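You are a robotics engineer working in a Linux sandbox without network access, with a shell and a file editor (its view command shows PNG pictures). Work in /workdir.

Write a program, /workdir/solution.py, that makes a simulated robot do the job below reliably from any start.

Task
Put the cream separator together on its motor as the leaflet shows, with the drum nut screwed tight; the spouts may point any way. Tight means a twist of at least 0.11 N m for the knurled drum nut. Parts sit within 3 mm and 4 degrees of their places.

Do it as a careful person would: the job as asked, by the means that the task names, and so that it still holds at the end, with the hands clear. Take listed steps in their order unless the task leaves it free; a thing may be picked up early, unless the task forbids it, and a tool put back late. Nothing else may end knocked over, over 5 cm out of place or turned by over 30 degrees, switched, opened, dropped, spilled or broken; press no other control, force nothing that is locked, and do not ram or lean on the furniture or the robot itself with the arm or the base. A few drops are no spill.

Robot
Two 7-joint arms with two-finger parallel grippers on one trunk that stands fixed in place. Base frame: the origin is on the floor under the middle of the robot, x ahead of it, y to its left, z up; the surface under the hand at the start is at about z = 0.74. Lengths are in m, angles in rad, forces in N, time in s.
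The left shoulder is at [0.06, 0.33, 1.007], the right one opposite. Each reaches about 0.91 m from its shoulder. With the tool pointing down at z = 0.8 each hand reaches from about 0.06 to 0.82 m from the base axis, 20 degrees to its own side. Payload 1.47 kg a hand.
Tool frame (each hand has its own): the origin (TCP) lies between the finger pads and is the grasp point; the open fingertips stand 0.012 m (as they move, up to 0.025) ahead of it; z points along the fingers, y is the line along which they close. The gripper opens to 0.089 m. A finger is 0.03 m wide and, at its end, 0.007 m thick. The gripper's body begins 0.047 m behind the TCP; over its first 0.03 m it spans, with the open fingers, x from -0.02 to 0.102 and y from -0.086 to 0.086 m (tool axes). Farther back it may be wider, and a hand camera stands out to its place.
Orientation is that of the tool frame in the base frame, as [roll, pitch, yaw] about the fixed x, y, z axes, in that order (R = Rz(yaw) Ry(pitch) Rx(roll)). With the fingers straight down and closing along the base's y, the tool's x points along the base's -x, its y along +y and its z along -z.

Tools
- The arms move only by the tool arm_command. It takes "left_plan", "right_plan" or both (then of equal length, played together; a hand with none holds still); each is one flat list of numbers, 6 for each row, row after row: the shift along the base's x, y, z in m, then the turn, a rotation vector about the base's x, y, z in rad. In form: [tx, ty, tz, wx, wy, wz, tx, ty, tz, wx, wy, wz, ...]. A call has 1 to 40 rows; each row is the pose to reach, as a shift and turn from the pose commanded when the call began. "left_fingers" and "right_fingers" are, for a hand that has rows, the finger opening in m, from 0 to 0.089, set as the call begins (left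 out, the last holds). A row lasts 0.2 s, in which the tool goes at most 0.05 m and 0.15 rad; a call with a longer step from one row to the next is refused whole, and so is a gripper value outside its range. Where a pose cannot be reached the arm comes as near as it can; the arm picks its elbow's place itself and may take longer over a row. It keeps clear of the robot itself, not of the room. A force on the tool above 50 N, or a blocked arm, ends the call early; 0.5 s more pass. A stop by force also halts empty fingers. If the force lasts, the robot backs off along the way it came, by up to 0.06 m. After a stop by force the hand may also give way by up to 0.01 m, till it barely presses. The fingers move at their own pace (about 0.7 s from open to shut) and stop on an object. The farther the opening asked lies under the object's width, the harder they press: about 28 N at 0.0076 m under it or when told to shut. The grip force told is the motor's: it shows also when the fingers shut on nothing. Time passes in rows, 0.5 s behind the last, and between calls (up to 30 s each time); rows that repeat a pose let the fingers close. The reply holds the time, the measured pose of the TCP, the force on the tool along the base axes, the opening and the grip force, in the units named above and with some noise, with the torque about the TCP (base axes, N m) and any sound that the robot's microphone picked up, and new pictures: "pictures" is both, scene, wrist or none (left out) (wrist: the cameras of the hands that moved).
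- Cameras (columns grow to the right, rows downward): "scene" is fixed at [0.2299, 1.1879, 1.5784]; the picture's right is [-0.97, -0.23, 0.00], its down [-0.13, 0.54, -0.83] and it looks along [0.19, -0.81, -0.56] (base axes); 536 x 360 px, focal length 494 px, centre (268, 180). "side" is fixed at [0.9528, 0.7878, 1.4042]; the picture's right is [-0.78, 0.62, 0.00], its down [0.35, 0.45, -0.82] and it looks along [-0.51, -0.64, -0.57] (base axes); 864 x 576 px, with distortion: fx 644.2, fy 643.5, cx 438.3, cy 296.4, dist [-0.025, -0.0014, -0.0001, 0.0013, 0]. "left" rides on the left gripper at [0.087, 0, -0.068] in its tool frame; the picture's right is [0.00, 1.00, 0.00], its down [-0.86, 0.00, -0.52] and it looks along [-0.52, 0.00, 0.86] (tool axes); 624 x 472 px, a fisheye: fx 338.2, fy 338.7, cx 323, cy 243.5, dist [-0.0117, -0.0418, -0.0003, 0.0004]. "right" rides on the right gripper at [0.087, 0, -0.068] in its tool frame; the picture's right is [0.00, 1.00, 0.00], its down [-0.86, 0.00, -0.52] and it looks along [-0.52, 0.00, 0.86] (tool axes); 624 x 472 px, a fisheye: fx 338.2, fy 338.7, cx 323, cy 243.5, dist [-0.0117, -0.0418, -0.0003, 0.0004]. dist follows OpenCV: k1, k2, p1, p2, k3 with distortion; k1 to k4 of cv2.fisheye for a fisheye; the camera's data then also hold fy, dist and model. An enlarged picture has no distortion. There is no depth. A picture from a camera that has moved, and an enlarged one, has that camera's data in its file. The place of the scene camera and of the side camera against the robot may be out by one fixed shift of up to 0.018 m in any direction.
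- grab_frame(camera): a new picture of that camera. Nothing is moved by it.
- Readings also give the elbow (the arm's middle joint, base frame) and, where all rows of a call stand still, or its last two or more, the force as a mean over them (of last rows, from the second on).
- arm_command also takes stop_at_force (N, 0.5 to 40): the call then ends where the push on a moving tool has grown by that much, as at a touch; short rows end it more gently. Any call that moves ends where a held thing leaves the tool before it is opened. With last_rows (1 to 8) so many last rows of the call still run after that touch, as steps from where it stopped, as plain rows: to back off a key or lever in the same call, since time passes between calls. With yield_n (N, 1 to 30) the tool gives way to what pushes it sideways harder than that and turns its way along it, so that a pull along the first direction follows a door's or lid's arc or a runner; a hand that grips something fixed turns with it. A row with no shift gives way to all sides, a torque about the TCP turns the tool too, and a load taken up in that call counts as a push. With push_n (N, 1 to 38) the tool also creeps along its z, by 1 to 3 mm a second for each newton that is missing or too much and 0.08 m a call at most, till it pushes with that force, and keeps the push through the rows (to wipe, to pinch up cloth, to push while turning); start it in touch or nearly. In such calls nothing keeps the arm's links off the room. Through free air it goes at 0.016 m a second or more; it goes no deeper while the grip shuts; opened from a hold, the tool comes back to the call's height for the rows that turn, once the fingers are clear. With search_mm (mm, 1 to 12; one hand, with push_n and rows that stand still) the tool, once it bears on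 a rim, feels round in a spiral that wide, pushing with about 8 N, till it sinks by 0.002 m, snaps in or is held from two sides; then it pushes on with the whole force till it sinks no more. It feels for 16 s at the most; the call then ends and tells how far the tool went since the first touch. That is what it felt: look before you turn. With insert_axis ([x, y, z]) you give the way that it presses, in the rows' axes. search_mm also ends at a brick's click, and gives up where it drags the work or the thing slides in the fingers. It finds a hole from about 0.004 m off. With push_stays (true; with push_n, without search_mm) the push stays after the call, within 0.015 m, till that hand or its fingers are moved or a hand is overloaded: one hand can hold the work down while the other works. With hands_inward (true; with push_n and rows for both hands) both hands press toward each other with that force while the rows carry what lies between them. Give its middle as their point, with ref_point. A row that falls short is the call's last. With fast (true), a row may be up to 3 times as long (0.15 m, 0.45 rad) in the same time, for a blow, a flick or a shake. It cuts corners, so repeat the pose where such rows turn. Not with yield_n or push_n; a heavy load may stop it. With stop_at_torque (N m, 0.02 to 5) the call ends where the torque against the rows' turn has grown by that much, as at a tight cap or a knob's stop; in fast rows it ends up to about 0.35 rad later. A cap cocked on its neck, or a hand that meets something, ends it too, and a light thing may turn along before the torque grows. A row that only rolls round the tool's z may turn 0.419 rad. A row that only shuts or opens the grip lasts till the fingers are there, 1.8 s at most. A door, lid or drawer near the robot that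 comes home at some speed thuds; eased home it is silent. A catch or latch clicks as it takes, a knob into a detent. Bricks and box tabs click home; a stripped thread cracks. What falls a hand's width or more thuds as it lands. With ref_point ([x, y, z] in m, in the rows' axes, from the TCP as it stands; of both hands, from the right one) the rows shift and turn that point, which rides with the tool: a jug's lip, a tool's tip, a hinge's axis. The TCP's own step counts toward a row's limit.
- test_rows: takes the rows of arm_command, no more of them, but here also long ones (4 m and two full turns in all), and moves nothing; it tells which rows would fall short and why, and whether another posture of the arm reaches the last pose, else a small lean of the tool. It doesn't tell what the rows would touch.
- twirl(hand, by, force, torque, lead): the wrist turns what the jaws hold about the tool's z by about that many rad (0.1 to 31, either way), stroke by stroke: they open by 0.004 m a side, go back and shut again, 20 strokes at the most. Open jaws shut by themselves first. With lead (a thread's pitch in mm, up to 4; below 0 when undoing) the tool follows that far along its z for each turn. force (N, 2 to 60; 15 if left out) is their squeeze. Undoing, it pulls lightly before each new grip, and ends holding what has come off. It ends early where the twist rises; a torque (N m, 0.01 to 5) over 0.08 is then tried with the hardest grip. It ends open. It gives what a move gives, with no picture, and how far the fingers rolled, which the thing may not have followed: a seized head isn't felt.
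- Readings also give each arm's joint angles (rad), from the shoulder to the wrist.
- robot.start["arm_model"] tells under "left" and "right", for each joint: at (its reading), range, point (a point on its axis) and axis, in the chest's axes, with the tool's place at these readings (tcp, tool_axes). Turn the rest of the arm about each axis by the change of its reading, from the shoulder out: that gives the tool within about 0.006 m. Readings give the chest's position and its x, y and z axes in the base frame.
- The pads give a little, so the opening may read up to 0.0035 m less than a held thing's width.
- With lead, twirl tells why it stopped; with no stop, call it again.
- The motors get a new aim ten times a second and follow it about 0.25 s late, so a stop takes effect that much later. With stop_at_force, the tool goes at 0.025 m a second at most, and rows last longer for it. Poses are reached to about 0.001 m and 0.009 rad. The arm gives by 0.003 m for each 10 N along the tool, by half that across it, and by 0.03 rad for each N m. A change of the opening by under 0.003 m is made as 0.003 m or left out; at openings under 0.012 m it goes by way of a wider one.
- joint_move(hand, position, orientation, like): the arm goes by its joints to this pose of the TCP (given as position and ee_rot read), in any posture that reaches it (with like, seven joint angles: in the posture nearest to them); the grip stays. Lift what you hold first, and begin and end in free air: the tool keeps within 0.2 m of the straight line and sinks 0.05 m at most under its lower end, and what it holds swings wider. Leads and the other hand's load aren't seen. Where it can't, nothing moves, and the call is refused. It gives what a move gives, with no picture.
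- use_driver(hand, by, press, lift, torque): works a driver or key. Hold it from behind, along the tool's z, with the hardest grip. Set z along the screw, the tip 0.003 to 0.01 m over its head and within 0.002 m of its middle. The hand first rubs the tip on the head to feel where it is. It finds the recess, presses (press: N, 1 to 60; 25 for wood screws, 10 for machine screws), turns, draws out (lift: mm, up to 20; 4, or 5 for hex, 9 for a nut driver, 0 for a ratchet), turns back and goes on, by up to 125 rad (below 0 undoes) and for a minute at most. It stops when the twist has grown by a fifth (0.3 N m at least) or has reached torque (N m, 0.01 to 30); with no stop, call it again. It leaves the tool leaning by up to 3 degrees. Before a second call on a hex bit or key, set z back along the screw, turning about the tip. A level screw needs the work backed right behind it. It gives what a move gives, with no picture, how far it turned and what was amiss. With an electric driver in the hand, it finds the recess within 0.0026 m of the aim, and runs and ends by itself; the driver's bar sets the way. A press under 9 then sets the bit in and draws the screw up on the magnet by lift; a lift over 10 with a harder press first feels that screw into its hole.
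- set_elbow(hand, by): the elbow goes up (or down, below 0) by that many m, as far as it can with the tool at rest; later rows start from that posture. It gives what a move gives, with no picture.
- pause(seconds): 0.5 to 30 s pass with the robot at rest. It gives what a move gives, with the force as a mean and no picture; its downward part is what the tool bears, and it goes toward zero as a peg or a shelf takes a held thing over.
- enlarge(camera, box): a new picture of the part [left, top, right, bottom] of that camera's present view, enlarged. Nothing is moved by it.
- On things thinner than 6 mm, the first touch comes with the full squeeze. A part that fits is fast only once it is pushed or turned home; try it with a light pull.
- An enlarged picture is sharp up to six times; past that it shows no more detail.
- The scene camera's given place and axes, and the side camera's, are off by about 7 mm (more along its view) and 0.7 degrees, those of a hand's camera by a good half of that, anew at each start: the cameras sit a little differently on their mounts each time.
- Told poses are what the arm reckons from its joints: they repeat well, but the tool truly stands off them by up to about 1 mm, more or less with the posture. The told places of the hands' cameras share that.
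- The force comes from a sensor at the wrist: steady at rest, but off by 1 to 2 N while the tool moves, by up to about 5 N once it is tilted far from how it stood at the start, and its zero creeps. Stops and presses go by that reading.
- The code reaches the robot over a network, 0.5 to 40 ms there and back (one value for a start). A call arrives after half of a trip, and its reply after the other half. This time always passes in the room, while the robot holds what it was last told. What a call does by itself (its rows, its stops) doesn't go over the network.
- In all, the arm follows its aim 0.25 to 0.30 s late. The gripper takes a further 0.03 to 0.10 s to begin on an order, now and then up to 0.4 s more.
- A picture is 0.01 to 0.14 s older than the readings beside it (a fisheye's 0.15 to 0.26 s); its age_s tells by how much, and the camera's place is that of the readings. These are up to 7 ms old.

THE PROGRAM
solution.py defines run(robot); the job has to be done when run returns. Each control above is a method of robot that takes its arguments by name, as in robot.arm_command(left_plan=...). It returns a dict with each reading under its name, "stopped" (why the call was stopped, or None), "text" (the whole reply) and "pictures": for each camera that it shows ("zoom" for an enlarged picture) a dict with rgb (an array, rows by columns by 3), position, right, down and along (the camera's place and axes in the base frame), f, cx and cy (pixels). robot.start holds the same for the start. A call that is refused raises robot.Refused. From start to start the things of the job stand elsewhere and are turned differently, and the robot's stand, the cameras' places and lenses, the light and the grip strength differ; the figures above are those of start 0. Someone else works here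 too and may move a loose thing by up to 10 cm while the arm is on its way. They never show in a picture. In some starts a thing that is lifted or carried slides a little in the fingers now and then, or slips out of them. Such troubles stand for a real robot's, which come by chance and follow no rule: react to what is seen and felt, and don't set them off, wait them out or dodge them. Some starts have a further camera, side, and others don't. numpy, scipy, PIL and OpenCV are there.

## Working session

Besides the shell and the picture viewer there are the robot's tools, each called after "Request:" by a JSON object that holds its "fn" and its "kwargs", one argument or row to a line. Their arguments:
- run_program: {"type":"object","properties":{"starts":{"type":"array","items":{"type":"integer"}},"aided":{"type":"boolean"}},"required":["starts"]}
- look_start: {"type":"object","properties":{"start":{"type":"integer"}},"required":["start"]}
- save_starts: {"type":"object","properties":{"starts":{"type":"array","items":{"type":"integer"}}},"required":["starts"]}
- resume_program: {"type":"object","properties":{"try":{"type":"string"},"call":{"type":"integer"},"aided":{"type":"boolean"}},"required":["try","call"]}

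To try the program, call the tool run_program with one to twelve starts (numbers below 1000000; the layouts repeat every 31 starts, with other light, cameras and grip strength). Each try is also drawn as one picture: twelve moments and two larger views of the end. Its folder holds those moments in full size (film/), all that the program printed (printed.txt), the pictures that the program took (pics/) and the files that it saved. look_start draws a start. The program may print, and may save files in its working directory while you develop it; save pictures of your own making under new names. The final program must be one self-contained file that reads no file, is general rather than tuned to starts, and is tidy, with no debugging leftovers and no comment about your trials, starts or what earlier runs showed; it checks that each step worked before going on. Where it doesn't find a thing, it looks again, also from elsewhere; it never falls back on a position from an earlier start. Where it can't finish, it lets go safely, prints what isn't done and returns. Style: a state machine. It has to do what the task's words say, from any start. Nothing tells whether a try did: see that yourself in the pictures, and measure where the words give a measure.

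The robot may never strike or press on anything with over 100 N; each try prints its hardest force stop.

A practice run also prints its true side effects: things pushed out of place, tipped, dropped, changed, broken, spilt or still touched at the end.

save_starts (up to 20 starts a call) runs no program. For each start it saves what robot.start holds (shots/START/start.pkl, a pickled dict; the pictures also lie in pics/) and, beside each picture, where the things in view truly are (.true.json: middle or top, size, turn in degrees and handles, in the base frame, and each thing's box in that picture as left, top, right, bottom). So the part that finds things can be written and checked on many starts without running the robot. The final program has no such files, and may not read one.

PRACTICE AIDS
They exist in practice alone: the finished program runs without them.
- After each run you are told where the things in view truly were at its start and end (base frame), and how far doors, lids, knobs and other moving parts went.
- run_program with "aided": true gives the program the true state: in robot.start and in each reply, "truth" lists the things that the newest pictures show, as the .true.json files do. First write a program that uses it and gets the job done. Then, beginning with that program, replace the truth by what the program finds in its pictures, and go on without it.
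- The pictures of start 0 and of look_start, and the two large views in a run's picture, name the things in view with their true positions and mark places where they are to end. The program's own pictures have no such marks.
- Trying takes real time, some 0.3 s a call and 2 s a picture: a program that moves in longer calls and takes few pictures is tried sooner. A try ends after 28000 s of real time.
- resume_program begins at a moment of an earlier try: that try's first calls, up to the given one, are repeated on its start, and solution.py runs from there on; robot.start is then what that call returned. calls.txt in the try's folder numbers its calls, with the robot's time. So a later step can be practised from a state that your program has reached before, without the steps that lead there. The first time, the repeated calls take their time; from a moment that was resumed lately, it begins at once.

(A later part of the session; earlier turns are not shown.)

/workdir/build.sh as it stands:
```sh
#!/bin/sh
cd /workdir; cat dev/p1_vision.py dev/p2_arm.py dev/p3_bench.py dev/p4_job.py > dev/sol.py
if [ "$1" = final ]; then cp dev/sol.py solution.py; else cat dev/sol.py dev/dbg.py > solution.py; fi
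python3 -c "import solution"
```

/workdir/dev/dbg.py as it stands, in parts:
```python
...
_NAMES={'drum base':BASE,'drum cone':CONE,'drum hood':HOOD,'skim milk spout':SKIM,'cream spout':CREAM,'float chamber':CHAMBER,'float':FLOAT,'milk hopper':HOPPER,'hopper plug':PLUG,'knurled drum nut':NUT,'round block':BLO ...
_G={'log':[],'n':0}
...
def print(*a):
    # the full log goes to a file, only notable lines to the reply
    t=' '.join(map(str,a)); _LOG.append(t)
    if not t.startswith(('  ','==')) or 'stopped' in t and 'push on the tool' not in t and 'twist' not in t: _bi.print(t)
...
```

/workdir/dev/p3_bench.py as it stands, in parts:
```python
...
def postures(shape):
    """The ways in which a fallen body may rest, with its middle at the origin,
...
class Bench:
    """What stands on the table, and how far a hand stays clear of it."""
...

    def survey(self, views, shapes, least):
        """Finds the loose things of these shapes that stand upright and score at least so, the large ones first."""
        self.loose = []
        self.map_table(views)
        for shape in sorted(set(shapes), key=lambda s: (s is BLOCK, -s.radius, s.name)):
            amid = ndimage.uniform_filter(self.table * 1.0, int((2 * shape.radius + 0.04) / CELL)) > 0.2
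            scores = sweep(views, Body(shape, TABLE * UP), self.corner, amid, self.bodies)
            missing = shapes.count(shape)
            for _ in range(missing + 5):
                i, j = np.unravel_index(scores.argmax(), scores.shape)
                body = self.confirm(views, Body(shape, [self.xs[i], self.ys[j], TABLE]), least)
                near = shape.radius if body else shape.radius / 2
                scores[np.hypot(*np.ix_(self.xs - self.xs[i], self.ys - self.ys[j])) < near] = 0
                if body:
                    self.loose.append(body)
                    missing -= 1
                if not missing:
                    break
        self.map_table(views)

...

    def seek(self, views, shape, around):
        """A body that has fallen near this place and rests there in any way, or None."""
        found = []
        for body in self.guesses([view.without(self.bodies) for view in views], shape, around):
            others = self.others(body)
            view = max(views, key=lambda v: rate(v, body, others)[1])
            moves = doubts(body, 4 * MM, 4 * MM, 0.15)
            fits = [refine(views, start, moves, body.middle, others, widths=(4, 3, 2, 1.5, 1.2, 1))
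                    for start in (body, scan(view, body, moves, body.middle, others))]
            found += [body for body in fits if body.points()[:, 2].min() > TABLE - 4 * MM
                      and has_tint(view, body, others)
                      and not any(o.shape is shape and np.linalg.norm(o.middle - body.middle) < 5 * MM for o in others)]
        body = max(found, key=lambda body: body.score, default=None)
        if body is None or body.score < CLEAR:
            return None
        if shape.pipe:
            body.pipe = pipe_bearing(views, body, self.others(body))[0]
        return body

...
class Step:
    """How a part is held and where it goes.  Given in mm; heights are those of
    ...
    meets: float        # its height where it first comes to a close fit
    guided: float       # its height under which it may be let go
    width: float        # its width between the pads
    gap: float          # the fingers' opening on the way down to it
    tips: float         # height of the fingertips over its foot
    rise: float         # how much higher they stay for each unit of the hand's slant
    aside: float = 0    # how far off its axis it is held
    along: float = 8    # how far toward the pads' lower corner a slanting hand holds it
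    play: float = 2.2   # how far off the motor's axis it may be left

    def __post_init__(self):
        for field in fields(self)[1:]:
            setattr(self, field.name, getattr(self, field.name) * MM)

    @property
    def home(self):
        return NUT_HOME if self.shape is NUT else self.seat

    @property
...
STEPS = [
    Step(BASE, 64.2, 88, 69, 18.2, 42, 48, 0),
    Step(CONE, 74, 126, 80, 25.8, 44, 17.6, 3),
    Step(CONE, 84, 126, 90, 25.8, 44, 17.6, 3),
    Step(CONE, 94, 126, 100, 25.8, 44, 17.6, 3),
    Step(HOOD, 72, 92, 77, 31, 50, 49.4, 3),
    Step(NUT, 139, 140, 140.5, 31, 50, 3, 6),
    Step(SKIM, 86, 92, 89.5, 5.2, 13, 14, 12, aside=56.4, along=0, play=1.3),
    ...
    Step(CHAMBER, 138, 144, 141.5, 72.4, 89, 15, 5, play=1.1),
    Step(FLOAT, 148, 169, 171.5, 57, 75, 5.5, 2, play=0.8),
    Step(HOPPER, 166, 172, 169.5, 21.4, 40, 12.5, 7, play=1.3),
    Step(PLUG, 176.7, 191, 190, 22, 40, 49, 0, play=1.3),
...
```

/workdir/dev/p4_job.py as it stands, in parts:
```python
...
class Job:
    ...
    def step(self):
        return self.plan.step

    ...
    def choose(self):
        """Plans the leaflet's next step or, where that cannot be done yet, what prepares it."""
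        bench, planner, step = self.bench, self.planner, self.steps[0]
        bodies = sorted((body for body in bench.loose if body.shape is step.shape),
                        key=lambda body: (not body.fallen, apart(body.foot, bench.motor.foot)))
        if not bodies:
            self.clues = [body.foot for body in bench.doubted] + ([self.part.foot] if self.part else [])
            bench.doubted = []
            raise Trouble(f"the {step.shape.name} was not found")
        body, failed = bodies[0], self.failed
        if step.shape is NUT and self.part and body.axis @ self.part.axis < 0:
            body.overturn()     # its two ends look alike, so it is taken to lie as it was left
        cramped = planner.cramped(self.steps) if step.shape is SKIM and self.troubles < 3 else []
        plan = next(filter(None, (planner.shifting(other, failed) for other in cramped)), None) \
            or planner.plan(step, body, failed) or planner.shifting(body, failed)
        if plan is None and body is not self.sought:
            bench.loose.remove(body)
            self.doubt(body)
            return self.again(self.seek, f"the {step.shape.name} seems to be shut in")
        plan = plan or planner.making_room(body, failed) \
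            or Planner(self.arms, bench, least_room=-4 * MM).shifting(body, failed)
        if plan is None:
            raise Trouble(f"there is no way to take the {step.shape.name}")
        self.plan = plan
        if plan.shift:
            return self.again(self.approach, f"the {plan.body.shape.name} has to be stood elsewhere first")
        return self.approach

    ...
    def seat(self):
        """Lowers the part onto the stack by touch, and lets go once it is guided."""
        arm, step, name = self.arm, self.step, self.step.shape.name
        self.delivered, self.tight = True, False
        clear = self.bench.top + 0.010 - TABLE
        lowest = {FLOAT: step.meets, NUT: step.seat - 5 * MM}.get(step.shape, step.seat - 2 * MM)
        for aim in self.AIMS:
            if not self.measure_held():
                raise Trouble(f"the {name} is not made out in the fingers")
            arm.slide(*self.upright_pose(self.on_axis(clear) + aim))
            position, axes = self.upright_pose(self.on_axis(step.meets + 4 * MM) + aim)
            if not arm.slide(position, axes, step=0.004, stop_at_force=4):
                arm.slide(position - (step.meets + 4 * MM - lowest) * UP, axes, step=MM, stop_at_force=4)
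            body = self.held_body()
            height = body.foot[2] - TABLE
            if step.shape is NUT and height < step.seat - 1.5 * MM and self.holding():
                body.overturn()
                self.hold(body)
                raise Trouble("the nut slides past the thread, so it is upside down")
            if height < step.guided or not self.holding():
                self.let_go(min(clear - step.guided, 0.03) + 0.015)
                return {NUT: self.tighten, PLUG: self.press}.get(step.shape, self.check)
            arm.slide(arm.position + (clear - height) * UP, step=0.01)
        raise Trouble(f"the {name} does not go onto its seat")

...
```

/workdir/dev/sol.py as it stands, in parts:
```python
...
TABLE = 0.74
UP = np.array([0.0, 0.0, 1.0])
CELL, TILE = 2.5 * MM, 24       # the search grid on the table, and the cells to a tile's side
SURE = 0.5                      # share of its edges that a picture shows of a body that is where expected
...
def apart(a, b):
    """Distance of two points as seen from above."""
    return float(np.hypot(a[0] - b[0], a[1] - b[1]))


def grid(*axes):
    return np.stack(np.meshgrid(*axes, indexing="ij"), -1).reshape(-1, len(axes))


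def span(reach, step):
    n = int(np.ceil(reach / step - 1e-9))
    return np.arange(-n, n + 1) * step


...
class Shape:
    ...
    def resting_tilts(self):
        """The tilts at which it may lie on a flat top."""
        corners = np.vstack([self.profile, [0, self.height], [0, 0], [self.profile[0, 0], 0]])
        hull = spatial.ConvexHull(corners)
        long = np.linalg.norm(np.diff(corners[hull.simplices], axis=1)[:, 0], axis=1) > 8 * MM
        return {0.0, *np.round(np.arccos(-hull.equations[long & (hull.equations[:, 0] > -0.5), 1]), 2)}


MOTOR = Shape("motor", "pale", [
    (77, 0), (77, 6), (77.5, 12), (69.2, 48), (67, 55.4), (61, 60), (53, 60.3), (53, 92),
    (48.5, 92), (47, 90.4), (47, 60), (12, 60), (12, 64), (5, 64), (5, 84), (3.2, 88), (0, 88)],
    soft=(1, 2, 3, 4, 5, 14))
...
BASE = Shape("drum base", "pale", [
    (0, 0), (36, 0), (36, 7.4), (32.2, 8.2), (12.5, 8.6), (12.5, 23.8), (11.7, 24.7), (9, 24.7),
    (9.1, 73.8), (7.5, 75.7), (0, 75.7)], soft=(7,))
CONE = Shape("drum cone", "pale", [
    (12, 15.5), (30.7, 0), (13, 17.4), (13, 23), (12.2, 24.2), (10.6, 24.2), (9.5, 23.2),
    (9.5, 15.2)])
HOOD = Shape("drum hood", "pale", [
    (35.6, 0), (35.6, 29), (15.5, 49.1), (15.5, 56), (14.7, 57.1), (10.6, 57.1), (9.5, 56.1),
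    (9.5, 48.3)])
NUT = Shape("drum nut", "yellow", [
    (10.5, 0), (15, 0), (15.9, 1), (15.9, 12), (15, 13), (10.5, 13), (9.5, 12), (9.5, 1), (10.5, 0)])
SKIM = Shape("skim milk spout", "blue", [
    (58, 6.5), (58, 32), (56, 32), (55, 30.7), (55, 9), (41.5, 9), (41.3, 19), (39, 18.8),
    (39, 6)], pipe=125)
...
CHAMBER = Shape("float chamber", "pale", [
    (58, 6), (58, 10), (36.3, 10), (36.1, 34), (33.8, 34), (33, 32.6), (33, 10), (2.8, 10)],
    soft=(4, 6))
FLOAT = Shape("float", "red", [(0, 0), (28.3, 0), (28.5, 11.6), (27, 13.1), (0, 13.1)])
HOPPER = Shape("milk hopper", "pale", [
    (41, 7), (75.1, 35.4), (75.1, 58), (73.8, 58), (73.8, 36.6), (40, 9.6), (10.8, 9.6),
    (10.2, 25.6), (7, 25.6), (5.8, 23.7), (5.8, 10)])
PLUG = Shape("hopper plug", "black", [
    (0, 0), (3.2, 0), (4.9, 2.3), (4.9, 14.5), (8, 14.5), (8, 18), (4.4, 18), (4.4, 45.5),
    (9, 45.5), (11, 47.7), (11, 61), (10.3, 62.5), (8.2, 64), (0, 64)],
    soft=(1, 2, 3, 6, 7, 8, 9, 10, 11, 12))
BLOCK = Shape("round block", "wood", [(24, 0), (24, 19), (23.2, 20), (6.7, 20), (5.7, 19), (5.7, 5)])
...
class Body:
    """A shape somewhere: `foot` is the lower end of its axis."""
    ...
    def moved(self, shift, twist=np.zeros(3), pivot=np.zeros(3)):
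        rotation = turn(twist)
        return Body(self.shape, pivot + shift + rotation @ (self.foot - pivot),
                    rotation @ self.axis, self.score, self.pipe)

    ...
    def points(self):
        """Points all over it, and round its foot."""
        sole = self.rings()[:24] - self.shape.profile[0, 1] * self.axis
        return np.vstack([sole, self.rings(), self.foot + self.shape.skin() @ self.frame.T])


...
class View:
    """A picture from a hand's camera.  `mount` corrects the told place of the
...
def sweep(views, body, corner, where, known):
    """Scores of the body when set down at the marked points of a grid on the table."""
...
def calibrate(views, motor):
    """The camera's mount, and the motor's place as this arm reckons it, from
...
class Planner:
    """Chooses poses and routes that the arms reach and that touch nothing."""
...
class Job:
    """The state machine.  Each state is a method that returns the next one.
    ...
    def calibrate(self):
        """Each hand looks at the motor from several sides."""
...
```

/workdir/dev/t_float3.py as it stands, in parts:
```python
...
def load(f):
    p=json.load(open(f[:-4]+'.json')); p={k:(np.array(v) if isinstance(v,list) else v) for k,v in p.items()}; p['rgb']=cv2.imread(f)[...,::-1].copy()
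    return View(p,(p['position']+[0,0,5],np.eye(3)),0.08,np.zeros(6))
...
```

View /workdir/dev/m223.png

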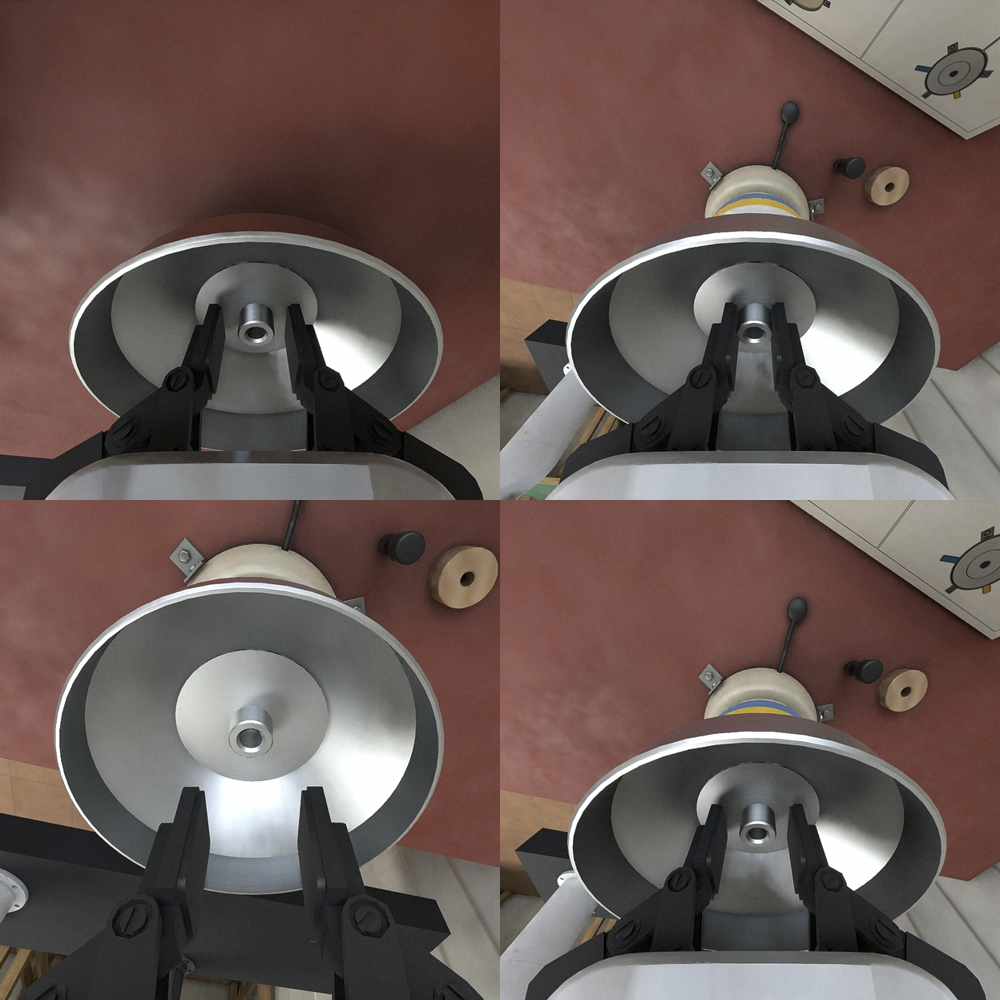

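```bash
cd /workdir && cat > solution.py <<'EOF'
import numpy as np
def show(tag, r):
    t = {x['name']: x for x in r.get('truth', [])}
    print(tag, np.round(np.array(r['right_position'])*1000,1), r['right_ee_rot'], r['right_force'], r['right_moment'], r['right_opening'], r.get('stopped'),
          [(n, t[n]['centre'], t[n]['yaw']) for n in ('milk hopper','float chamber','float') if n in t])
def run(robot):
    show('start', robot.start)
    show('pause', robot.pause(seconds=0.5))
    show('open', robot.arm_command(right_plan=[0]*6, right_fingers=0.0344, pictures='wrist'))
    show('pause', robot.pause(seconds=0.5))
    for k in range(4):
        show('down', robot.arm_command(right_plan=[0,0,-0.0007,0,0,0]))
        show('pause', robot.pause(seconds=0.5))
EOF
```

```text
(no output)
```

Request:
{"fn": "resume_program", "kwargs": {
  "try": "032_start223",
  "call": 350,
  "aided": true
}}

```text
start 223: the program ran to its end; ended at 640 s after 11 calls; force stops 0; side effects: separator bowl is still touched; picture: runs/039_start223/film.png
truly, at the start (base frame, m): drum base middle [0.42, 0.229, 0.778], turned -71.0 degrees; drum cone middle [0.444, -0.007, 0.752], turned 62.0 degrees; drum cone middle [0.505, 0.338, 0.752], turned 95.0 degrees; drum cone middle [0.597, 0.322, 0.752], turned -45.0 degrees; drum hood middle [0.598, 0.169, 0.768], turned -87.0 degrees; skim milk spout middle [0.756, 0.363, 0.756], turned 115.0 degrees; cream spout middle [0.491, -0.174, 0.756], turned -73.0 degrees; float chamber middle [0.507, -0.446, 0.757], turned 53.0 degrees; float middle [0.703, 0.138, 0.746], turned -167.0 degrees; milk hopper middle [0.741, -0.354, 0.769], turned 95.0 degrees; hopper plug middle [0.69, -0.055, 0.772], turned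 130.0 degrees; knurled drum nut middle [0.463, 0.12, 0.746], turned -112.0 degrees; round block middle [0.685, -0.13, 0.75], turned -90.0 degrees
truly, at the end (base frame, m): skim milk spout middle [0.569, 0.055, 0.842], turned 117.0 degrees; cream spout middle [0.576, 0.004, 0.868], turned -113.0 degrees; float chamber middle [0.586, 0.025, 0.895], turned 67.0 degrees; float middle [0.585, 0.025, 0.894], turned -180.0 degrees; milk hopper middle [0.586, 0.024, 0.935], turned 96.0 degrees; hopper plug middle [0.69, -0.055, 0.772], turned 130.0 degrees; round block middle [0.685, -0.13, 0.75], turned -90.0 degrees; separator leaflet middle [0.88, 0.002, 0.873], turned -97.0 degrees
216 None [('milk hopper', [0.585, 0.025, 0.935], 96.0), ('float chamber', [0.586, 0.025, 0.895], 67.0), ('float', [0.585, 0.026, 0.894], -180.0)]
open [585.3  24.2 941.7] [-3.131, 0.003, 0.293] [-0.4, 0.2, 0.4] [-0.03, -0.07, 0.0] 0.0341 None [('milk hopper', [0.586, 0.024, 0.935], 96.0), ('float chamber', [0.586, 0.025, 0.895], 67.0), ('float', [0.585, 0.025, 0.894], -180.0)]
pause [585.4  24.2 941.9] [-3.131, 0.003, 0.292] [-0.5, 0.1, 0.3] [-0.02, -0.08, 0.0] 0.0341 None [('milk hopper', [0.586, 0.024, 0.935], 96.0), ('float chamber', [0.586, 0.025, 0.895], 67.0), ('float', [0.585, 0.025, 0.894], -180.0)]
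down [585.8  24.4 941. ] [-3.131, 0.002, 0.292] [-0.4, 0.1, 0.7] [-0.01, -0.07, -0.01] 0.0341 None [('milk hopper', [0.586, 0.024, 0.935], 96.0), ('float chamber', [0.586, 0.025, 0.895], 67.0), ('float', [0.585, 0.025, 0.894], -180.0)]
pause [585.7  24.4 941. ] [-3.131, 0.003, 0.292] [-0.4, 0.0, 0.5] [0.0, -0.08, -0.01] 0.0341 None [('milk hopper', [0.586, 0.024, 0.935], 96.0), ('float chamber', [0.586, 0.025, 0.895], 67.0), ('float', [0.585, 0.025, 0.894], -180.0)]
down [585.7  24.4 941. ] [-3.131, 0.003, 0.292] [-0.3, 0.1, 0.5] [-0.02, -0.06, -0.01] 0.0341 None [('milk hopper', [0.586, 0.024, 0.935], 96.0), ('float chamber', [0.586, 0.025, 0.895], 67.0), ('float', [0.585, 0.025, 0.894], -180.0)]
pause [585.7  24.4 941. ] [-3.131, 0.003, 0.292] [-0.4, 0.1, 0.6] [-0.01, -0.07, -0.01] 0.0341 None [('milk hopper', [0.586, 0.024, 0.935], 96.0), ('float chamber', [0.586, 0.025, 0.895], 67.0), ('float', [0.585, 0.025, 0.894], -180.0)]
down [585.8  24.5 940.9] [-3.131, 0.002, 0.292] [-0.4, 0.2, 2.0] [-0.05, -0.09, 0.0] 0.0341 None [('milk hopper', [0.586, 0.024, 0.935], 96.0), ('float chamber', [0.586, 0.025, 0.895], 67.0), ('float', [0.585, 0.025, 0.894], -180.0)]
pause [585.8  24.5 940.8] [-3.133, 0.002, 0.292] [-0.1, 0.4, 2.6] [-0.05, -0.12, -0.01] 0.0341 None [('milk hopper', [0.586, 0.024, 0.935], 96.0), ('float chamber', [0.586, 0.025, 0.895], 67.0), ('float', [0.585, 0.025, 0.894], -180.0)]
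down [585.8  24.6 940.8] [-3.133, 0.002, 0.292] [-0.8, 0.0, 4.2] [-0.08, -0.1, 0.0] 0.0341 None [('milk hopper', [0.586, 0.024, 0.935], 96.0), ('float chamber', [0.586, 0.025, 0.895], 67.0), ('float', [0.585, 0.025, 0.894], -180.0)]
pause [585.8  24.6 940.8] [-3.133, 0.002, 0.292] [-1.0, -0.1, 4.2] [-0.09, -0.1, -0.01] 0.0341 None [('milk hopper', [0.586, 0.024, 0.935], 96.0), ('float chamber', [0.586, 0.025, 0.895], 67.0), ('float', [0.585, 0.025, 0.894], -180.0)]
```

```bash
cd /workdir && head -3 runs/039_start223/printed.txt | cut -c1-200; cat dev/lg.py; cat dev/dbg.py
```

```text
start [585.6  24.4 943.7] [-3.14, 0.002, 0.292] [-0.3, 0.3, 1.5] [-0.06, -0.06, 0.02] 0.0216 None [('milk hopper', [0.585, 0.025, 0.935], 96.0), ('float chamber', [0.586, 0.025, 0.895], 67.0), ('float
pause [585.6  24.4 943.7] [-3.14, 0.002, 0.292] [0.1, 0.5, 2.3] [-0.1, -0.08, 0.03] 0.0216 None [('milk hopper', [0.585, 0.025, 0.935], 96.0), ('float chamber', [0.586, 0.025, 0.895], 67.0), ('float',
open [585.3  24.2 941.7] [-3.131, 0.003, 0.293] [-0.4, 0.2, 0.4] [-0.03, -0.07, 0.0] 0.0341 None [('milk hopper', [0.586, 0.024, 0.935], 96.0), ('float chamber', [0.586, 0.025, 0.895], 67.0), ('float'
"""helpers to read the picture logs of dev tries"""
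import sys,pickle,glob; sys.path.insert(0,'/workdir')
from sol import *
from mont import mont
np.set_printoptions(precision=2,suppress=True,linewidth=190)
def log(run): return pickle.load(open(glob.glob(f'runs/{run}/log.pkl')[0],'rb'))
def view(l,mount=None):
    p=dict(l['pic']); p['rgb']=cv2.imdecode(p['rgb'],1); return View(p,(l['p'],l['R']),l['opening'],l['mount'] if mount is None else mount)
def draw(v,*bodies,others=()):
    im=v.rgb.copy()
    for b in bodies:
        for u in v.edges(b,max(3*v.pixel(b.foot),MM),others)[1]: cv2.circle(im,tuple(np.round(u).astype(int).tolist()),1,(0,255,0),-1)
    return im


# ---- development only
import pickle, time as _time
np.set_printoptions(precision=2, suppress=True, linewidth=200)
_NAMES={'drum base':BASE,'drum cone':CONE,'drum hood':HOOD,'skim milk spout':SKIM,'cream spout':CREAM,'float chamber':CHAMBER,'float':FLOAT,'milk hopper':HOPPER,'hopper plug':PLUG,'knurled drum nut':NUT,'round block':BLOCK}
_G={'log':[],'n':0}
def _truth(job,shape,near):
    o=[]
    for t in job.link.readings.get('truth',[]):
        if _NAMES.get(t['name']) is shape:
            c=np.array(t['centre'])
            if shape.pipe and t['tilt']<10: c=c-heading(np.radians(t['yaw']))*(shape.pipe-0.058)/2
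            o.append((np.linalg.norm(c-near),'true %s foot %.0f tilt %s yaw %s'%((c[:2]*1e3).round(1),t['foot_top_z'][0]*1e3,t['tilt'],t['yaw'])))
    return min(o)[1] if o else ''
def _b(b): return '%s %s tilt %.1f sc %.2f%s'%(b.shape.name,(b.foot*1e3).round(1),np.degrees(b.tilt),b.score,'' if b.pipe is None else ' pipe %.0f'%np.degrees(wrapped(b.pipe)))
def _wrap(cls,name,after):
    f=getattr(cls,name)
    def g(self,*a,**k):
        r=f(self,*a,**k); after(self,r,*a,**k); return r
    g.__name__=name; setattr(cls,name,g)
def _call(self,r,control,**k):
    _G['n']+=1
    s=r['stopped']
    if s and 'as much as was asked' not in s: print('   [%d %s stopped: %s]'%(_G['n'],control,s[:150]))
    extra=[l for l in r['text'].split('\n') if not l.startswith(('left','right','chest','time','stopped','stops so far'))] if control in('arm_command','joint_move','twirl','pause') else []
    extra=[l for l in extra if l.strip() and 'fingers rolled' not in l and 'stops so far' not in l]
    if extra: print('   [%d %s %s]'%(_G['n'],control,extra))
_wrap(Link,'call',_call)
_lc0=Link.call
def _lc(self,control,**k):
    try: return _lc0(self,control,**k)
    except Trouble as e:
        print('REFUSED [%d] %s'%(_G['n'],str(e)[:260])); print('   from',self.readings.get(k.get('hand','left')+'_joint angles'),self.readings.get(k.get('hand','left')+'_position'),'to',np.array(k.get('like',[])),np.array(k.get('position',[]))); raise
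Link.call=_lc
_tr0=Arm.trace
def _tr(self,p,A):
    try: _tr0(self,p,A)
    finally: print('   trace',self.side,_G['n'],(p*1e3).round(),'off',((self.position-p)*1e3).round(1),'%.3f'%np.linalg.norm(Rotation.from_matrix(A@self.axes.T).as_rotvec()),self.joints)
Arm.trace=_tr
def _view(self,r,pic):
    if 'along' in pic and pic['rgb'] is not self.lens['rgb']:
        _G['log'].append(dict(n=_G['n'],hand=self.side,pic={k:(v if k!='rgb' else cv2.imencode('.png',v)[1]) for k,v in pic.items()},p=self.position,R=self.axes,opening=self.opening,mount=self.mount,truth=self.link.readings.get('truth'),state=_G.get('state')))
_wrap(Arm,'view',_view)
def _state(name):
    f=getattr(Job,name)
    def g(self):
        _G['state']=(name,(self.steps[0] if name in('survey','choose','calibrate','find_motor') or not self.plan else self.step).shape.name if self.steps else '')
        if name not in('grip','carry','check','choose','seat'): print('== %s %s call %d t %.0f cpu %.0f'%(*_G['state'],_G['n'],self.link.readings['time'],_time.process_time()))
        return f(self)
    g.__name__=name; setattr(Job,name,g)
for _n in ('find_motor','calibrate','survey','approach','grip','carry','seat','tighten','press','check','recover','finish','regrip','centre','nudge','choose','seek','set_down','revisit','give_up'): _state(_n)
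_wrap(Job,'calibrate',lambda s,r:[print('  ',a.side,a.mount*1e3,a.motor*1e3) for a in s.arms])
_wrap(Job,'survey',lambda s,r:([print('  ',_b(b),_truth(s,b.shape,b.foot)) for b in s.bench.loose],print('   sides',np.array(s.bench.sides)-s.bench.motor.foot[1],'back',(s.bench.back-s.bench.motor.foot[0])[::40])))
_wrap(Job,'choose',lambda s,r:print('   plan',s.arm.side,'lean',s.plan.lean,'side',s.plan.side,'phi %.1f %.1f'%(s.plan.pick,s.plan.place)))
_wrap(Job,'approach',lambda s,r:print('   found sc %.2f'%_G.get('lsc',0),_b(s.part),_truth(s,s.part.shape,s.part.foot)))
_wrap(Bench,'seek',lambda s,r,v,sh,a:(_G['log'].append(dict(n=_G['n'],seek=(len(v),sh.name,a,[(b.shape.name,b.foot,b.axis,b.pipe) for b in s.stack],[(b.shape.name,b.foot,b.axis,b.pipe) for b in s.loose]),state=('seek',''),pic={},truth=None)),print('seek:',r and _b(r),r and (r.middle*1e3).round(),_truth(_G['job'],sh,r.middle if r else a))))
_wrap(Job,'hold',lambda s,r,b:_G.update(sc=b.score))
_loc0=locate
def locate(view,body,reach,*a,**k):
    r=_loc0(view,body,reach,*a,**k); _G['lsc']=r.score
    if (_G.get('state',[''])[0] in('grip','regrip','centre') or reach==9*MM) and r.score<0.65: print('     locate sc %.2f'%r.score,(r.foot-body.foot)*1e3,'tilt %.1f'%np.degrees(r.tilt))
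    return r
def _mh(self):
    b=self.held_body(); ok=_mh0(self); c=self.held_body(); c.score=_G['sc']*ok; print('   held',_b(c),'slid(tool)',(c.foot-b.foot)@self.arm.axes*1e3,'open %.1f'%(self.arm.opening*1e3),_truth(self,c.shape,c.foot)); return ok
_mh0=Job.measure_held; Job.measure_held=_mh
def _lg(self,lift): print('   let go at',_b(self.held_body()),'seat %.0f'%((TABLE+self.step.seat)*1e3)); _lg0(self,lift)
_lg0=Job.let_go; Job.let_go=_lg
_wrap(Job,'inspect',lambda s,b,h:print('   seen',_b(b),'err',(b.foot-s.arm.motor-h*UP)*1e3,_truth(s,b.shape,b.foot)))
_LOG=[]
import builtins as _bi
def print(*a):
    # the full log goes to a file, only notable lines to the reply
    t=' '.join(map(str,a)); _LOG.append(t)
    if not t.startswith(('  ','==')) or 'stopped' in t and 'push on the tool' not in t and 'twist' not in t: _bi.print(t)
def run(robot):
    job=_G['job']=Job(robot)
    try: job.run()
    finally:
        import resource; print('END t %.0f cpu %.0f mem %.0f'%(job.link.readings['time'],_time.process_time(),resource.getrusage(0).ru_maxrss/1e3)); pickle.dump(_G['log'],open('log.pkl','wb')); open('full.txt','w').write('\n'.join(_LOG)+'\n')
```

```bash
cd /workdir && ./build.sh final; cat dev/t_float3.py; cat runs/032_start241/printed.txt; ls runs/032_start241/pics | grep -v zoom | grep png | tr '\n' ' '; mkdir -p dev_032 && cp dev/p*.py dev_032/
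```

```text
"""float against chamber in the float's check pictures of a clean run"""
import sys,glob,json; sys.path.insert(0,'/workdir/dev'); sys.path.insert(0,'/workdir')
from lg import *
def load(f):
    p=json.load(open(f[:-4]+'.json')); p={k:(np.array(v) if isinstance(v,list) else v) for k,v in p.items()}; p['rgb']=cv2.imread(f)[...,::-1].copy()
    return View(p,(p['position']+[0,0,5],np.eye(3)),0.08,np.zeros(6))
if __name__=='__main__':
  for run,m in ((223,(585,25)),):
    m=np.r_[np.array(m)*MM,TABLE]; ims=[]
    for f in sorted(glob.glob(f'runs/032_start{run}/pics/*zoom.png'))[-16:]:
        v=load(f); fl=locate(v,Body(FLOAT,m+148*MM*UP),7*MM,rise=3*MM)
        if fl.score>0.6:
            ch=locate(v,Body(CHAMBER,m+138*MM*UP+(fl.foot-m)*[0,0,1]-148*MM*UP),7*MM,[fl]); print(f,(fl.foot-m)*1e3,fl.score,(ch.foot-m)*1e3,ch.score,(fl.foot-ch.foot)*1e3); ims.append(draw(v,fl,ch))
    mont(ims,'/tmp/m.png',3,500)
seat: the drum hood is not made out in the fingers
the drum hood is not down on its seat
grip: stopped in row 5 (left hand): the held thing left the tool; the commanded pose is now the measured one
grip: the drum nut is no longer between the fingers
carry: the float chamber has left the fingers
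carry: stopped (left hand): the held thing left the tool; the commanded pose is now the measured one
choose: there is no way to take the hopper plug
choose: the hopper plug was not found
choose: the hopper plug was not found
the hopper plug seems to be shut in
choose: the hopper plug was not found
choose: the hopper plug was not found
choose: the hopper plug was not found
choose: the hopper plug was not found
choose: the hopper plug was not found
choose: the hopper plug was not found
Not done: hopper plug
000_left.png 000_right.png 000_scene.png 000_side.png 001_left.png 002_right.png 056_left.png 060_left.png 063_right.png 067_right.png 073_left.png 1002_right.png 1005_right.png 1010_left.png 1013_left.png 1016_left.png 1019_left.png 1022_left.png 1025_right.png 1028_right.png 102_left.png 1031_left.png 1034_left.png 1038_right.png 1041_right.png 1046_left.png 1049_left.png 1052_right.png 1055_right.png 131_left.png 158_left.png 189_left.png 229_left.png 242_left.png 245_left.png 248_right.png 251_right.png 257_left.png 267_left.png 270_left.png 274_right.png 277_right.png 283_left.png 335_left.png 360_right.png 383_right.png 395_left.png 398_left.png 401_right.png 404_right.png 410_right.png 434_right.png 470_right.png 496_left.png 510_left.png 513_left.png 516_right.png 519_right.png 524_left.png 527_left.png 530_left.png 536_left.png 539_left.png 542_left.png 547_left.png 550_left.png 553_right.png 556_right.png 559_left.png 562_left.png 566_right.png 569_right.png 573_left.png 576_left.png 579_right.png 583_right.png 587_left.png 590_left.png 593_right.png 596_right.png 601_left.png 604_left.png 607_left.png 611_left.png 614_left.png 617_right.png 620_right.png 623_left.png 626_left.png 630_right.png 633_right.png 637_left.png 640_left.png 643_right.png 646_right.png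 651_left.png 654_left.png 657_right.png 660_right.png 665_left.png 670_left.png 673_left.png 678_left.png 682_left.png 685_left.png 688_left.png 691_left.png 694_right.png 697_right.png 700_left.png 703_left.png 707_right.png 711_right.png 715_left.png 718_left.png 721_right.png 724_right.png 728_left.png 731_left.png 734_right.png 737_right.png 742_left.png 746_left.png 749_left.png 754_left.png 759_left.png 762_left.png 765_left.png 768_left.png 772_right.png 775_right.png 778_left.png 781_left.png 785_right.png 788_right.png 792_left.png 795_left.png 798_right.png 801_right.png 805_left.png 808_left.png 811_right.png 815_right.png 820_left.png 823_left.png 826_left.png 829_left.png 832_left.png 835_right.png 838_right.png 841_left.png 844_left.png 848_right.png 851_right.png 856_left.png 859_left.png 862_right.png 865_right.png 869_left.png 872_left.png 875_right.png 878_right.png 883_left.png 886_left.png 889_left.png 893_left.png 896_left.png 899_right.png 902_right.png 905_left.png 908_left.png 912_right.png 915_right.png 919_left.png 922_left.png 925_right.png 928_right.png 932_left.png 935_left.png 938_right.png 941_right.png 947_left.png 950_left.png 953_left.png 956_left.png 959_left.png 962_right.png 965_right.png 968_left.png 971_left.png 975_right.png 978_right.png 982_left.png 985_left.png 988_right.png 991_right.png 996_left.png 999_left.png 
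```

```bash
cd /workdir && python3 - <<'EOF'
import re
p='dev/p3_bench.py'; s=open(p).read()
s=s.replace('''            amid = ndimage.uniform_filter(self.table * 1.0, int((2 * shape.radius + 0.04) / CELL)) > 0.2
            scores = sweep(views, Body(shape, TABLE * UP), self.corner, amid, self.bodies)
            missing''','''            scores = self.scores(views, Body(shape, TABLE * UP))
            missing''')
s=s.replace('''                near = shape.radius if body else shape.radius / 2
                scores[np.hypot(*np.ix_(self.xs - self.xs[i], self.ys - self.ys[j])) < near] = 0
''','''                scores[self.around([self.xs[i], self.ys[j]], shape.radius if body else shape.radius / 2)] = 0
''')
s=s.replace('''    def survey(self, views, shapes, least):
''','''    def around(self, place, reach):
        """The cells of the table that lie near a place."""
        return np.hypot(*np.ix_(self.xs - place[0], self.ys - place[1])) < reach

    def scores(self, views, body):
        """For each cell amid bare table, how well the pictures bear out the body there."""
        amid = ndimage.uniform_filter(self.table * 1.0, int((2 * body.shape.radius + 0.04) / CELL)) > 0.2
        return sweep(views, body, self.corner, amid, self.bodies)

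    def survey(self, views, shapes, least):
''')
s=s.replace('''    def seek(self, views, shape, around):
''','''    def suspects(self, views, shape, searched, count=3):
        """The places, away from those already searched, at which the pictures hint most
        at a body that lies on the table in any way.  The likeliest comes last."""
        scores, places = 0, []
        for body, rests in postures(shape):
            if rests:
                scores = np.maximum(scores, self.scores(views, body.moved((TABLE - body.points()[:, 2].min()) * UP)))
        for _ in range(count):
            for place in searched + places:
                scores[self.around(place, 0.08)] = 0
            i, j = np.unravel_index(scores.argmax(), scores.shape)
            places.append(np.array([self.xs[i], self.ys[j], TABLE]))
        self.dbg = scores
        return places[::-1]

    def seek(self, views, shape, around):
''')
open(p,'w').write(s)
EOF
./build.sh final && cat > dev/t_susp.py <<'EOF'
import sys,time; sys.path.insert(0,'/workdir/dev'); sys.path.insert(0,'/workdir')
from t_float3 import *
import glob
run='runs/032_start241/pics/'
def ld(n):
    f=glob.glob(run+f'{n}_*.png')[0]
    p=json.load(open(f[:-4]+'.json')); p={k:(np.array(v) if isinstance(v,list) else v) for k,v in p.items()}; p['rgb']=cv2.imread(f)[...,::-1].copy()
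    cam=np.array([p['right'],p['down'],p['along']]).T
    own=np.array([[0,1,0],[-.857,0,-.515],[-.515,0,.857]]).T
    A=cam@own.T; pos=p['position']-A@[0.087,0,-0.068]
    return View(p,(pos,A),0.089,np.zeros(6))
m=np.array([float(sys.argv[1]),float(sys.argv[2]),TABLE])
for ns in ([547,550,553,556,559,562,566,569,573,576,579,583],[611,614,617,620,623,626,630,633,637,640,643,646]):
    views=[ld(n) for n in ns]
    b=Bench(Body(MOTOR,m))
    for st in STEPS[:-1]: b.stack.append(Body(st.shape,m+st.home*UP))
    t=time.time(); b.survey(views,[PLUG,BLOCK],SURE); print([(x.shape.name,x.foot,x.score) for x in b.loose],time.time()-t)
    t=time.time(); pl=b.suspects(views,PLUG,[],6); print(np.array(pl[::-1])*1e3,time.time()-t)
    sc=0
    for body,rests in postures(PLUG):
        pass
EOF
grep -h "truly" runs/032_start241/*.txt | head -2 | cut -c1-100; python3 - <<'EOF'
import json,glob
d=json.load(open(glob.glob('/workdir/shots/%d/pics/*scene.true.json'%(241%31))[0])); print([ (t['name'],t['centre']) for t in d if 'block' in t['name']] if isinstance(d,list) else d.keys())
EOF
```

```text
dict_keys(['time_s', 'things'])
```

```bash
cd /workdir && python3 - <<'EOF'
import json,glob
d=json.load(open(glob.glob('/workdir/shots/%d/pics/*scene.true.json'%(241%31))[0])); print([ (t['name'],t['centre']) for t in d['things'] if 'block' in t['name']])
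EOF
```

```text
[('round block', [0.535, -0.08, 0.75])]
```

```bash
cd /workdir && export OMP_NUM_THREADS=1 && time python3 dev/t_susp.py 0.435 0.075
```

```text
Still running in the background as job /tmp/bash_jobs.1000/efa67e2ea2b4 (pid 12213).
```

```bash
cat /tmp/bash_jobs.1000/efa67e2ea2b4/stdout; top -bn1 | head -12; cd /workdir; python3 -c "
import sys; sys.path.insert(0,'dev')
from sol import *
for s in (BASE,CONE,HOOD,NUT,SKIM,CHAMBER,FLOAT,HOPPER,PLUG): print(s.name, sorted(s.resting_tilts()), sum(r for b,r in postures(s)))
"
```

```text
top - 15:18:41 up 1 day,  2:38,  0 users,  load average: 1.08, 0.91, 0.51
Tasks: 83 total, 2 running, 81 sleep, 0 d-sleep, 0 stopped, 0 zombie
%Cpu(s): 52.5 us,  0.0 sy,  0.0 ni, 47.5 id,  0.0 wa,  0.0 hi,  0.0 si,  0.0 st 
MiB Mem :   3984.7 total,   3357.2 free,    590.3 used,    291.9 buff/cache     
MiB Swap:      0.0 total,      0.0 free,      0.0 used.   3394.4 avail Mem 

  PID USER      PR  NI    VIRT    RES    SHR S  %CPU  %MEM     TIME+ COMMAND
12215 agent     20   0  613992 294532  59236 R  99.2   7.2   9:49.15 python3.13
    1 root      10 -10   67708  14784   9956 S   0.0   0.4   5:24.74 process_a+
    2 root      20   0       0      0      0 S   0.0   0.0   0:00.01 kthreadd
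    3 root      20   0       0      0      0 S   0.0   0.0   0:00.00 pool_work+
    4 root       0 -20       0      0      0 I   0.0   0.0   0:00.00 kworker/R+
drum base [0.0, np.float64(1.96)] 26
drum cone [0.0, np.float64(2.22), np.float64(3.14)] 23
drum hood [0.0, np.float64(1.57), np.float64(2.21), np.float64(3.14)] 49
drum nut [0.0, np.float64(1.57), np.float64(3.14)] 27
skim milk spout [0.0, np.float64(1.57), np.float64(3.14)] 1
float chamber [0.0, np.float64(1.57), np.float64(2.31), np.float64(3.14)] 1
float [0.0, np.float64(1.55), np.float64(3.14)] 27
milk hopper [0.0, np.float64(0.8), np.float64(1.57), np.float64(3.14)] 20
hopper plug [0.0, np.float64(1.32), np.float64(1.48), np.float64(1.57), np.float64(3.14)] 80
```

```bash
cd /workdir && kill -- -$(cat /tmp/bash_jobs.1000/efa67e2ea2b4/pid); cp dev_032/p3_bench.py dev/p3_bench.py && python3 - <<'EOF'
p='dev/p3_bench.py'; s=open(p).read()
s=s.replace('''    def seek(self, views, shape, around):
''','''    def patches(self, near):
        """Places from which close looks take in the whole table, the one nearest to `near` last."""
        places = self.motor.foot + grid([-0.11, 0.13], span(0.48, 0.24), [0])
        return sorted(places, key=lambda place: -apart(place, near))

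    def seek(self, views, shape, around):
''')
open(p,'w').write(s)
p='dev/p4_job.py'; s=open(p).read()
s=s.replace('''            self.clues = [body.foot for body in bench.doubted] + ([self.part.foot] if self.part else [])
            bench.doubted = []
''','''            last = (self.part or bench.motor).foot
            self.clues = bench.patches(last) + [body.foot for body in bench.doubted] + [last]
            self.troubles, bench.doubted = self.troubles + 1, []
''')
s=s.replace('''        lowest = {FLOAT: step.meets, NUT: step.seat - 5 * MM}.get(step.shape, step.seat - 2 * MM)
''','''        lowest = step.seat - step.sink
''')
open(p,'w').write(s)
p='dev/p3_bench.py'; s=open(p).read()
s=s.replace('''    play: float = 2.2   # how far off the motor's axis it may be left
''','''    play: float = 2.2   # how far off the motor's axis it may be left
    sink: float = 2     # how far under its seat it is aimed, so as to touch down
''')
s=s.replace("Step(NUT, 139, 140, 140.5, 31, 50, 3, 6),","Step(NUT, 139, 140, 140.5, 31, 50, 3, 6, sink=5),")
s=s.replace("Step(FLOAT, 148, 169, 171.5, 57, 75, 5.5, 2, play=0.8),","Step(FLOAT, 148, 169, 171.5, 57, 75, 5.5, 2, play=0.8, sink=-21),")
s=s.replace("Step(HOPPER, 166, 172, 169.5, 21.4, 40, 12.5, 7, play=1.3),","Step(HOPPER, 166, 172, 169.5, 21.4, 40, 12.5, 7, play=1.3, sink=0),")
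open(p,'w').write(s)
EOF
diff dev_032/p3_bench.py dev/p3_bench.py; diff dev_032/p4_job.py dev/p4_job.py; sed -n 1,70p runs/032_start241/calls.txt | tr '\n' ';' | cut -c1-1800; echo; sed -n 455,500p runs/032_start241/calls.txt | tr '\n' ';'; ls runs/032_start241/pics | grep png | head -24 | tr '\n' ' '
```

```text
134a135,139
>     def patches(self, near):
>         """Places from which close looks take in the whole table, the one nearest to `near` last."""
>         places = self.motor.foot + grid([-0.11, 0.13], span(0.48, 0.24), [0])
>         return sorted(places, key=lambda place: -apart(place, near))
> 
235a241
>     sink: float = 2     # how far under its seat it is aimed, so as to touch down
296c302
<     Step(NUT, 139, 140, 140.5, 31, 50, 3, 6),
---
>     Step(NUT, 139, 140, 140.5, 31, 50, 3, 6, sink=5),
300,301c306,307
<     Step(FLOAT, 148, 169, 171.5, 57, 75, 5.5, 2, play=0.8),
<     Step(HOPPER, 166, 172, 169.5, 21.4, 40, 12.5, 7, play=1.3),
---
>     Step(FLOAT, 148, 169, 171.5, 57, 75, 5.5, 2, play=0.8, sink=-21),
>     Step(HOPPER, 166, 172, 169.5, 21.4, 40, 12.5, 7, play=1.3, sink=0),
305,306c305,307
<             self.clues = [body.foot for body in bench.doubted] + ([self.part.foot] if self.part else [])
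<             bench.doubted = []
---
>             last = (self.part or bench.motor).foot
>             self.clues = bench.patches(last) + [body.foot for body in bench.doubted] + [last]
>             self.troubles, bench.doubted = self.troubles + 1, []
370c371
<         lowest = {FLOAT: step.meets, NUT: step.seat - 5 * MM}.get(step.shape, step.seat - 2 * MM)
---
>         lowest = step.seat - step.sink
1 0.1 s grab_frame;2 0.1 s grab_frame;3 1.5 s arm_command;4 3.2 s arm_command;5 5.7 s joint_move;6 8.1 s joint_move;7 10.5 s joint_move;8 12.9 s joint_move;9 15.4 s joint_move;10 16.9 s joint_move;11 19.6 s joint_move;12 20.6 s pause;13 20.7 s enlarge;14 23.6 s joint_move;15 24.6 s pause;16 24.6 s enlarge;17 27.3 s joint_move;18 28.3 s pause;19 28.3 s enlarge;20 30.0 s joint_move;21 31.0 s pause;22 31.0 s enlarge;23 33.0 s joint_move;24 34.9 s joint_move;25 35.9 s pause;26 35.9 s enlarge;27 38.0 s joint_move;28 43.0 s joint_move;29 44.0 s pause;30 44.0 s enlarge;31 46.9 s joint_move;32 47.9 s pause;33 47.9 s enlarge;34 50.6 s joint_move;35 51.6 s pause;36 51.6 s enlarge;37 53.3 s joint_move;38 54.3 s pause;39 54.4 s enlarge;40 56.3 s joint_move;41 58.2 s joint_move;42 59.2 s pause;43 59.2 s enlarge;44 61.4 s joint_move;45 64.7 s joint_move;46 65.7 s pause;47 65.7 s grab_frame;48 67.2 s joint_move;49 68.2 s pause;50 68.2 s grab_frame;51 69.5 s joint_move;52 70.5 s pause;53 70.5 s grab_frame;54 72.0 s joint_move;55 73.0 s pause;56 73.0 s grab_frame;57 104.7 s joint_move;58 105.8 s arm_command;59 107.1 s joint_move;60 108.1 s pause;61 108.1 s grab_frame;62 108.4 s enlarge;63 109.4 s arm_command;64 111.6 s arm_command;65 112.6 s pause;66 112.6 s enlarge;67 113.8 s arm_command;68 115.0 s arm_command;69 116.0 s joint_move;70 117.9 s joint_move;

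455 782.5 s enlarge;456 784.3 s arm_command;457 786.2 s arm_command;458 787.3 s pause;459 787.3 s enlarge;460 788.7 s arm_command;461 789.8 s arm_command;462 791.2 s joint_move;463 792.6 s joint_move;464 794.5 s arm_command;465 796.8 s joint_move;466 797.8 s pause;467 797.8 s grab_frame;468 799.4 s joint_move;469 800.4 s pause;470 800.4 s grab_frame;471 801.7 s joint_move;472 802.7 s pause;473 802.7 s grab_frame;474 804.1 s joint_move;475 805.1 s pause;476 805.1 s grab_frame;477 811.7 s joint_move;478 812.8 s arm_command;479 815.8 s joint_move;480 816.8 s pause;481 816.8 s grab_frame;482 819.6 s joint_move;483 820.6 s pause;484 820.6 s grab_frame;485 823.5 s joint_move;486 824.5 s pause;487 824.5 s grab_frame;488 849.8 s arm_command;489 852.7 s joint_move;490 855.5 s joint_move;491 856.5 s pause;492 856.5 s grab_frame;493 859.4 s joint_move;494 860.4 s pause;495 860.4 s grab_frame;496 863.2 s joint_move;497 864.2 s pause;498 864.2 s grab_frame;499 891.1 s arm_command;500 893.9 s joint_move;000_left.png 000_right.png 000_scene.png 000_side.png 001_left.png 002_right.png 016_zoom.png 019_zoom.png 023_zoom.png 026_zoom.png 031_zoom.png 036_zoom.png 039_zoom.png 043_zoom.png 046_zoom.png 051_zoom.png 056_left.png 060_left.png 063_right.png 067_right.png 073_left.png 074_zoom.png 079_zoom.png 087_zoom.png 
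```

```bash
cd /workdir && export OMP_NUM_THREADS=1 && ./build.sh final && cat > dev/t_cal241.py <<'EOF'
import sys,time; sys.path.insert(0,'/workdir/dev'); sys.path.insert(0,'/workdir')
from t_float3 import *
import glob
run='runs/032_start241/pics/'
def ld(n):
    f=glob.glob(run+f'{n:03d}_*.png')[0]
    p=json.load(open(f[:-4]+'.json')); p={k:(np.array(v) if isinstance(v,list) else v) for k,v in p.items()}; p['rgb']=cv2.imread(f)[...,::-1].copy()
    return View(p,(p['position']+[0,0,5],np.eye(3)),0.089,np.zeros(6))
m=Body(MOTOR,[0.435,0.075,TABLE])
for ns in ([16,19,23,26,31],[36,39,43,46,51]):
    r=calibrate([ld(n) for n in ns],m); print([x.round(5).tolist() for x in r])
EOF
python3 dev/t_cal241.py; python3 -c "
import json
for n in (16,36): print(json.load(open('/workdir/runs/032_start241/pics/%03d_zoom.json'%n)))"
```

```text
[[-0.00127, 0.00487, 0.0007, 0.00154, 0.00533, 0.00308], [0.43573, 0.0759, 0.74]]
[[0.00255, -9e-05, 0.00016, -0.00057, -0.00089, -0.00143], [0.43458, 0.07498, 0.74]]
{'position': [0.4657, 0.154, 0.9472], 'right': [0.9295, -0.3689, -0.0014], 'down': [-0.3147, -0.7947, 0.5191], 'along': [-0.1926, -0.4821, -0.8548], 'f': 587.3, 'cx': 319.2, 'cy': 310.5, 'age_s': 0.212}
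{'position': [0.3565, 0.1154, 0.9469], 'right': [0.495, 0.8689, 0.0018], 'down': [0.7412, -0.4234, 0.5209], 'along': [0.4535, -0.2565, -0.8536], 'f': 592.3, 'cx': 314.2, 'cy': 304.5, 'age_s': 0.205}
```

```bash
cd /workdir && cat > dev/e12.py <<'EOF'

# ---- experiment: take up 032_start241 after the plug has been dropped
def run(robot):
    r = robot.grab_frame(camera='scene'); T = r['truth']
    for c in ('left', 'right'):
        r2 = robot.grab_frame(camera=c)
    pics = {c: robot.grab_frame(camera=c)['pictures'][c] for c in ('left', 'right')}
    import pickle as pk
    first = pk.load(open('/workdir/shots/24/start.pkl', 'rb')) if 'arm_model' not in robot.start else robot.start
    class R:
        Refused = robot.Refused
        start = {**first, **{k: v for k, v in robot.start.items() if k != 'pictures'}, **r2, 'pictures': pics}
        def __getattr__(self, k): return getattr(robot, k)
    job = _G['job'] = Job(R())
    cal = ([[-0.00127, 0.00487, 0.0007, 0.00154, 0.00533, 0.00308], [0.43573, 0.0759, 0.74]],
           [[0.00255, -9e-05, 0.00016, -0.00057, -0.00089, -0.00143], [0.43458, 0.07498, 0.74]])
    for a, (mo, m) in zip(job.arms, cal): a.mount, a.motor = np.array(mo), np.array(m)
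    m = np.array([0.435, 0.075, TABLE])
    job.bench = Bench(Body(MOTOR, m)); job.planner = Planner(job.arms, job.bench)
    for st in STEPS[:-1]:
        pipe = [np.radians(t['yaw']) for t in T if _NAMES.get(t['name']) is st.shape][0] if st.shape.pipe else None
        job.bench.stack.append(Body(st.shape, m + st.home * UP, pipe=pipe))
    job.steps = STEPS[-1:]
    job.part = Body(PLUG, m + [0, 0.05, 0.2]); job.troubles = 2
    job.find_motor = job.survey
    try: job.run()
    finally:
        print('END t %.0f cpu %.0f' % (job.link.readings['time'], _time.process_time())); pickle.dump(_G['log'], open('log.pkl', 'wb')); open('full.txt', 'w').write('\n'.join(_LOG) + '\n')
EOF
cat dev/sol.py dev/dbg.py dev/e12.py > solution.py; python3 -c "import solution"
```

```text
(no output)
```

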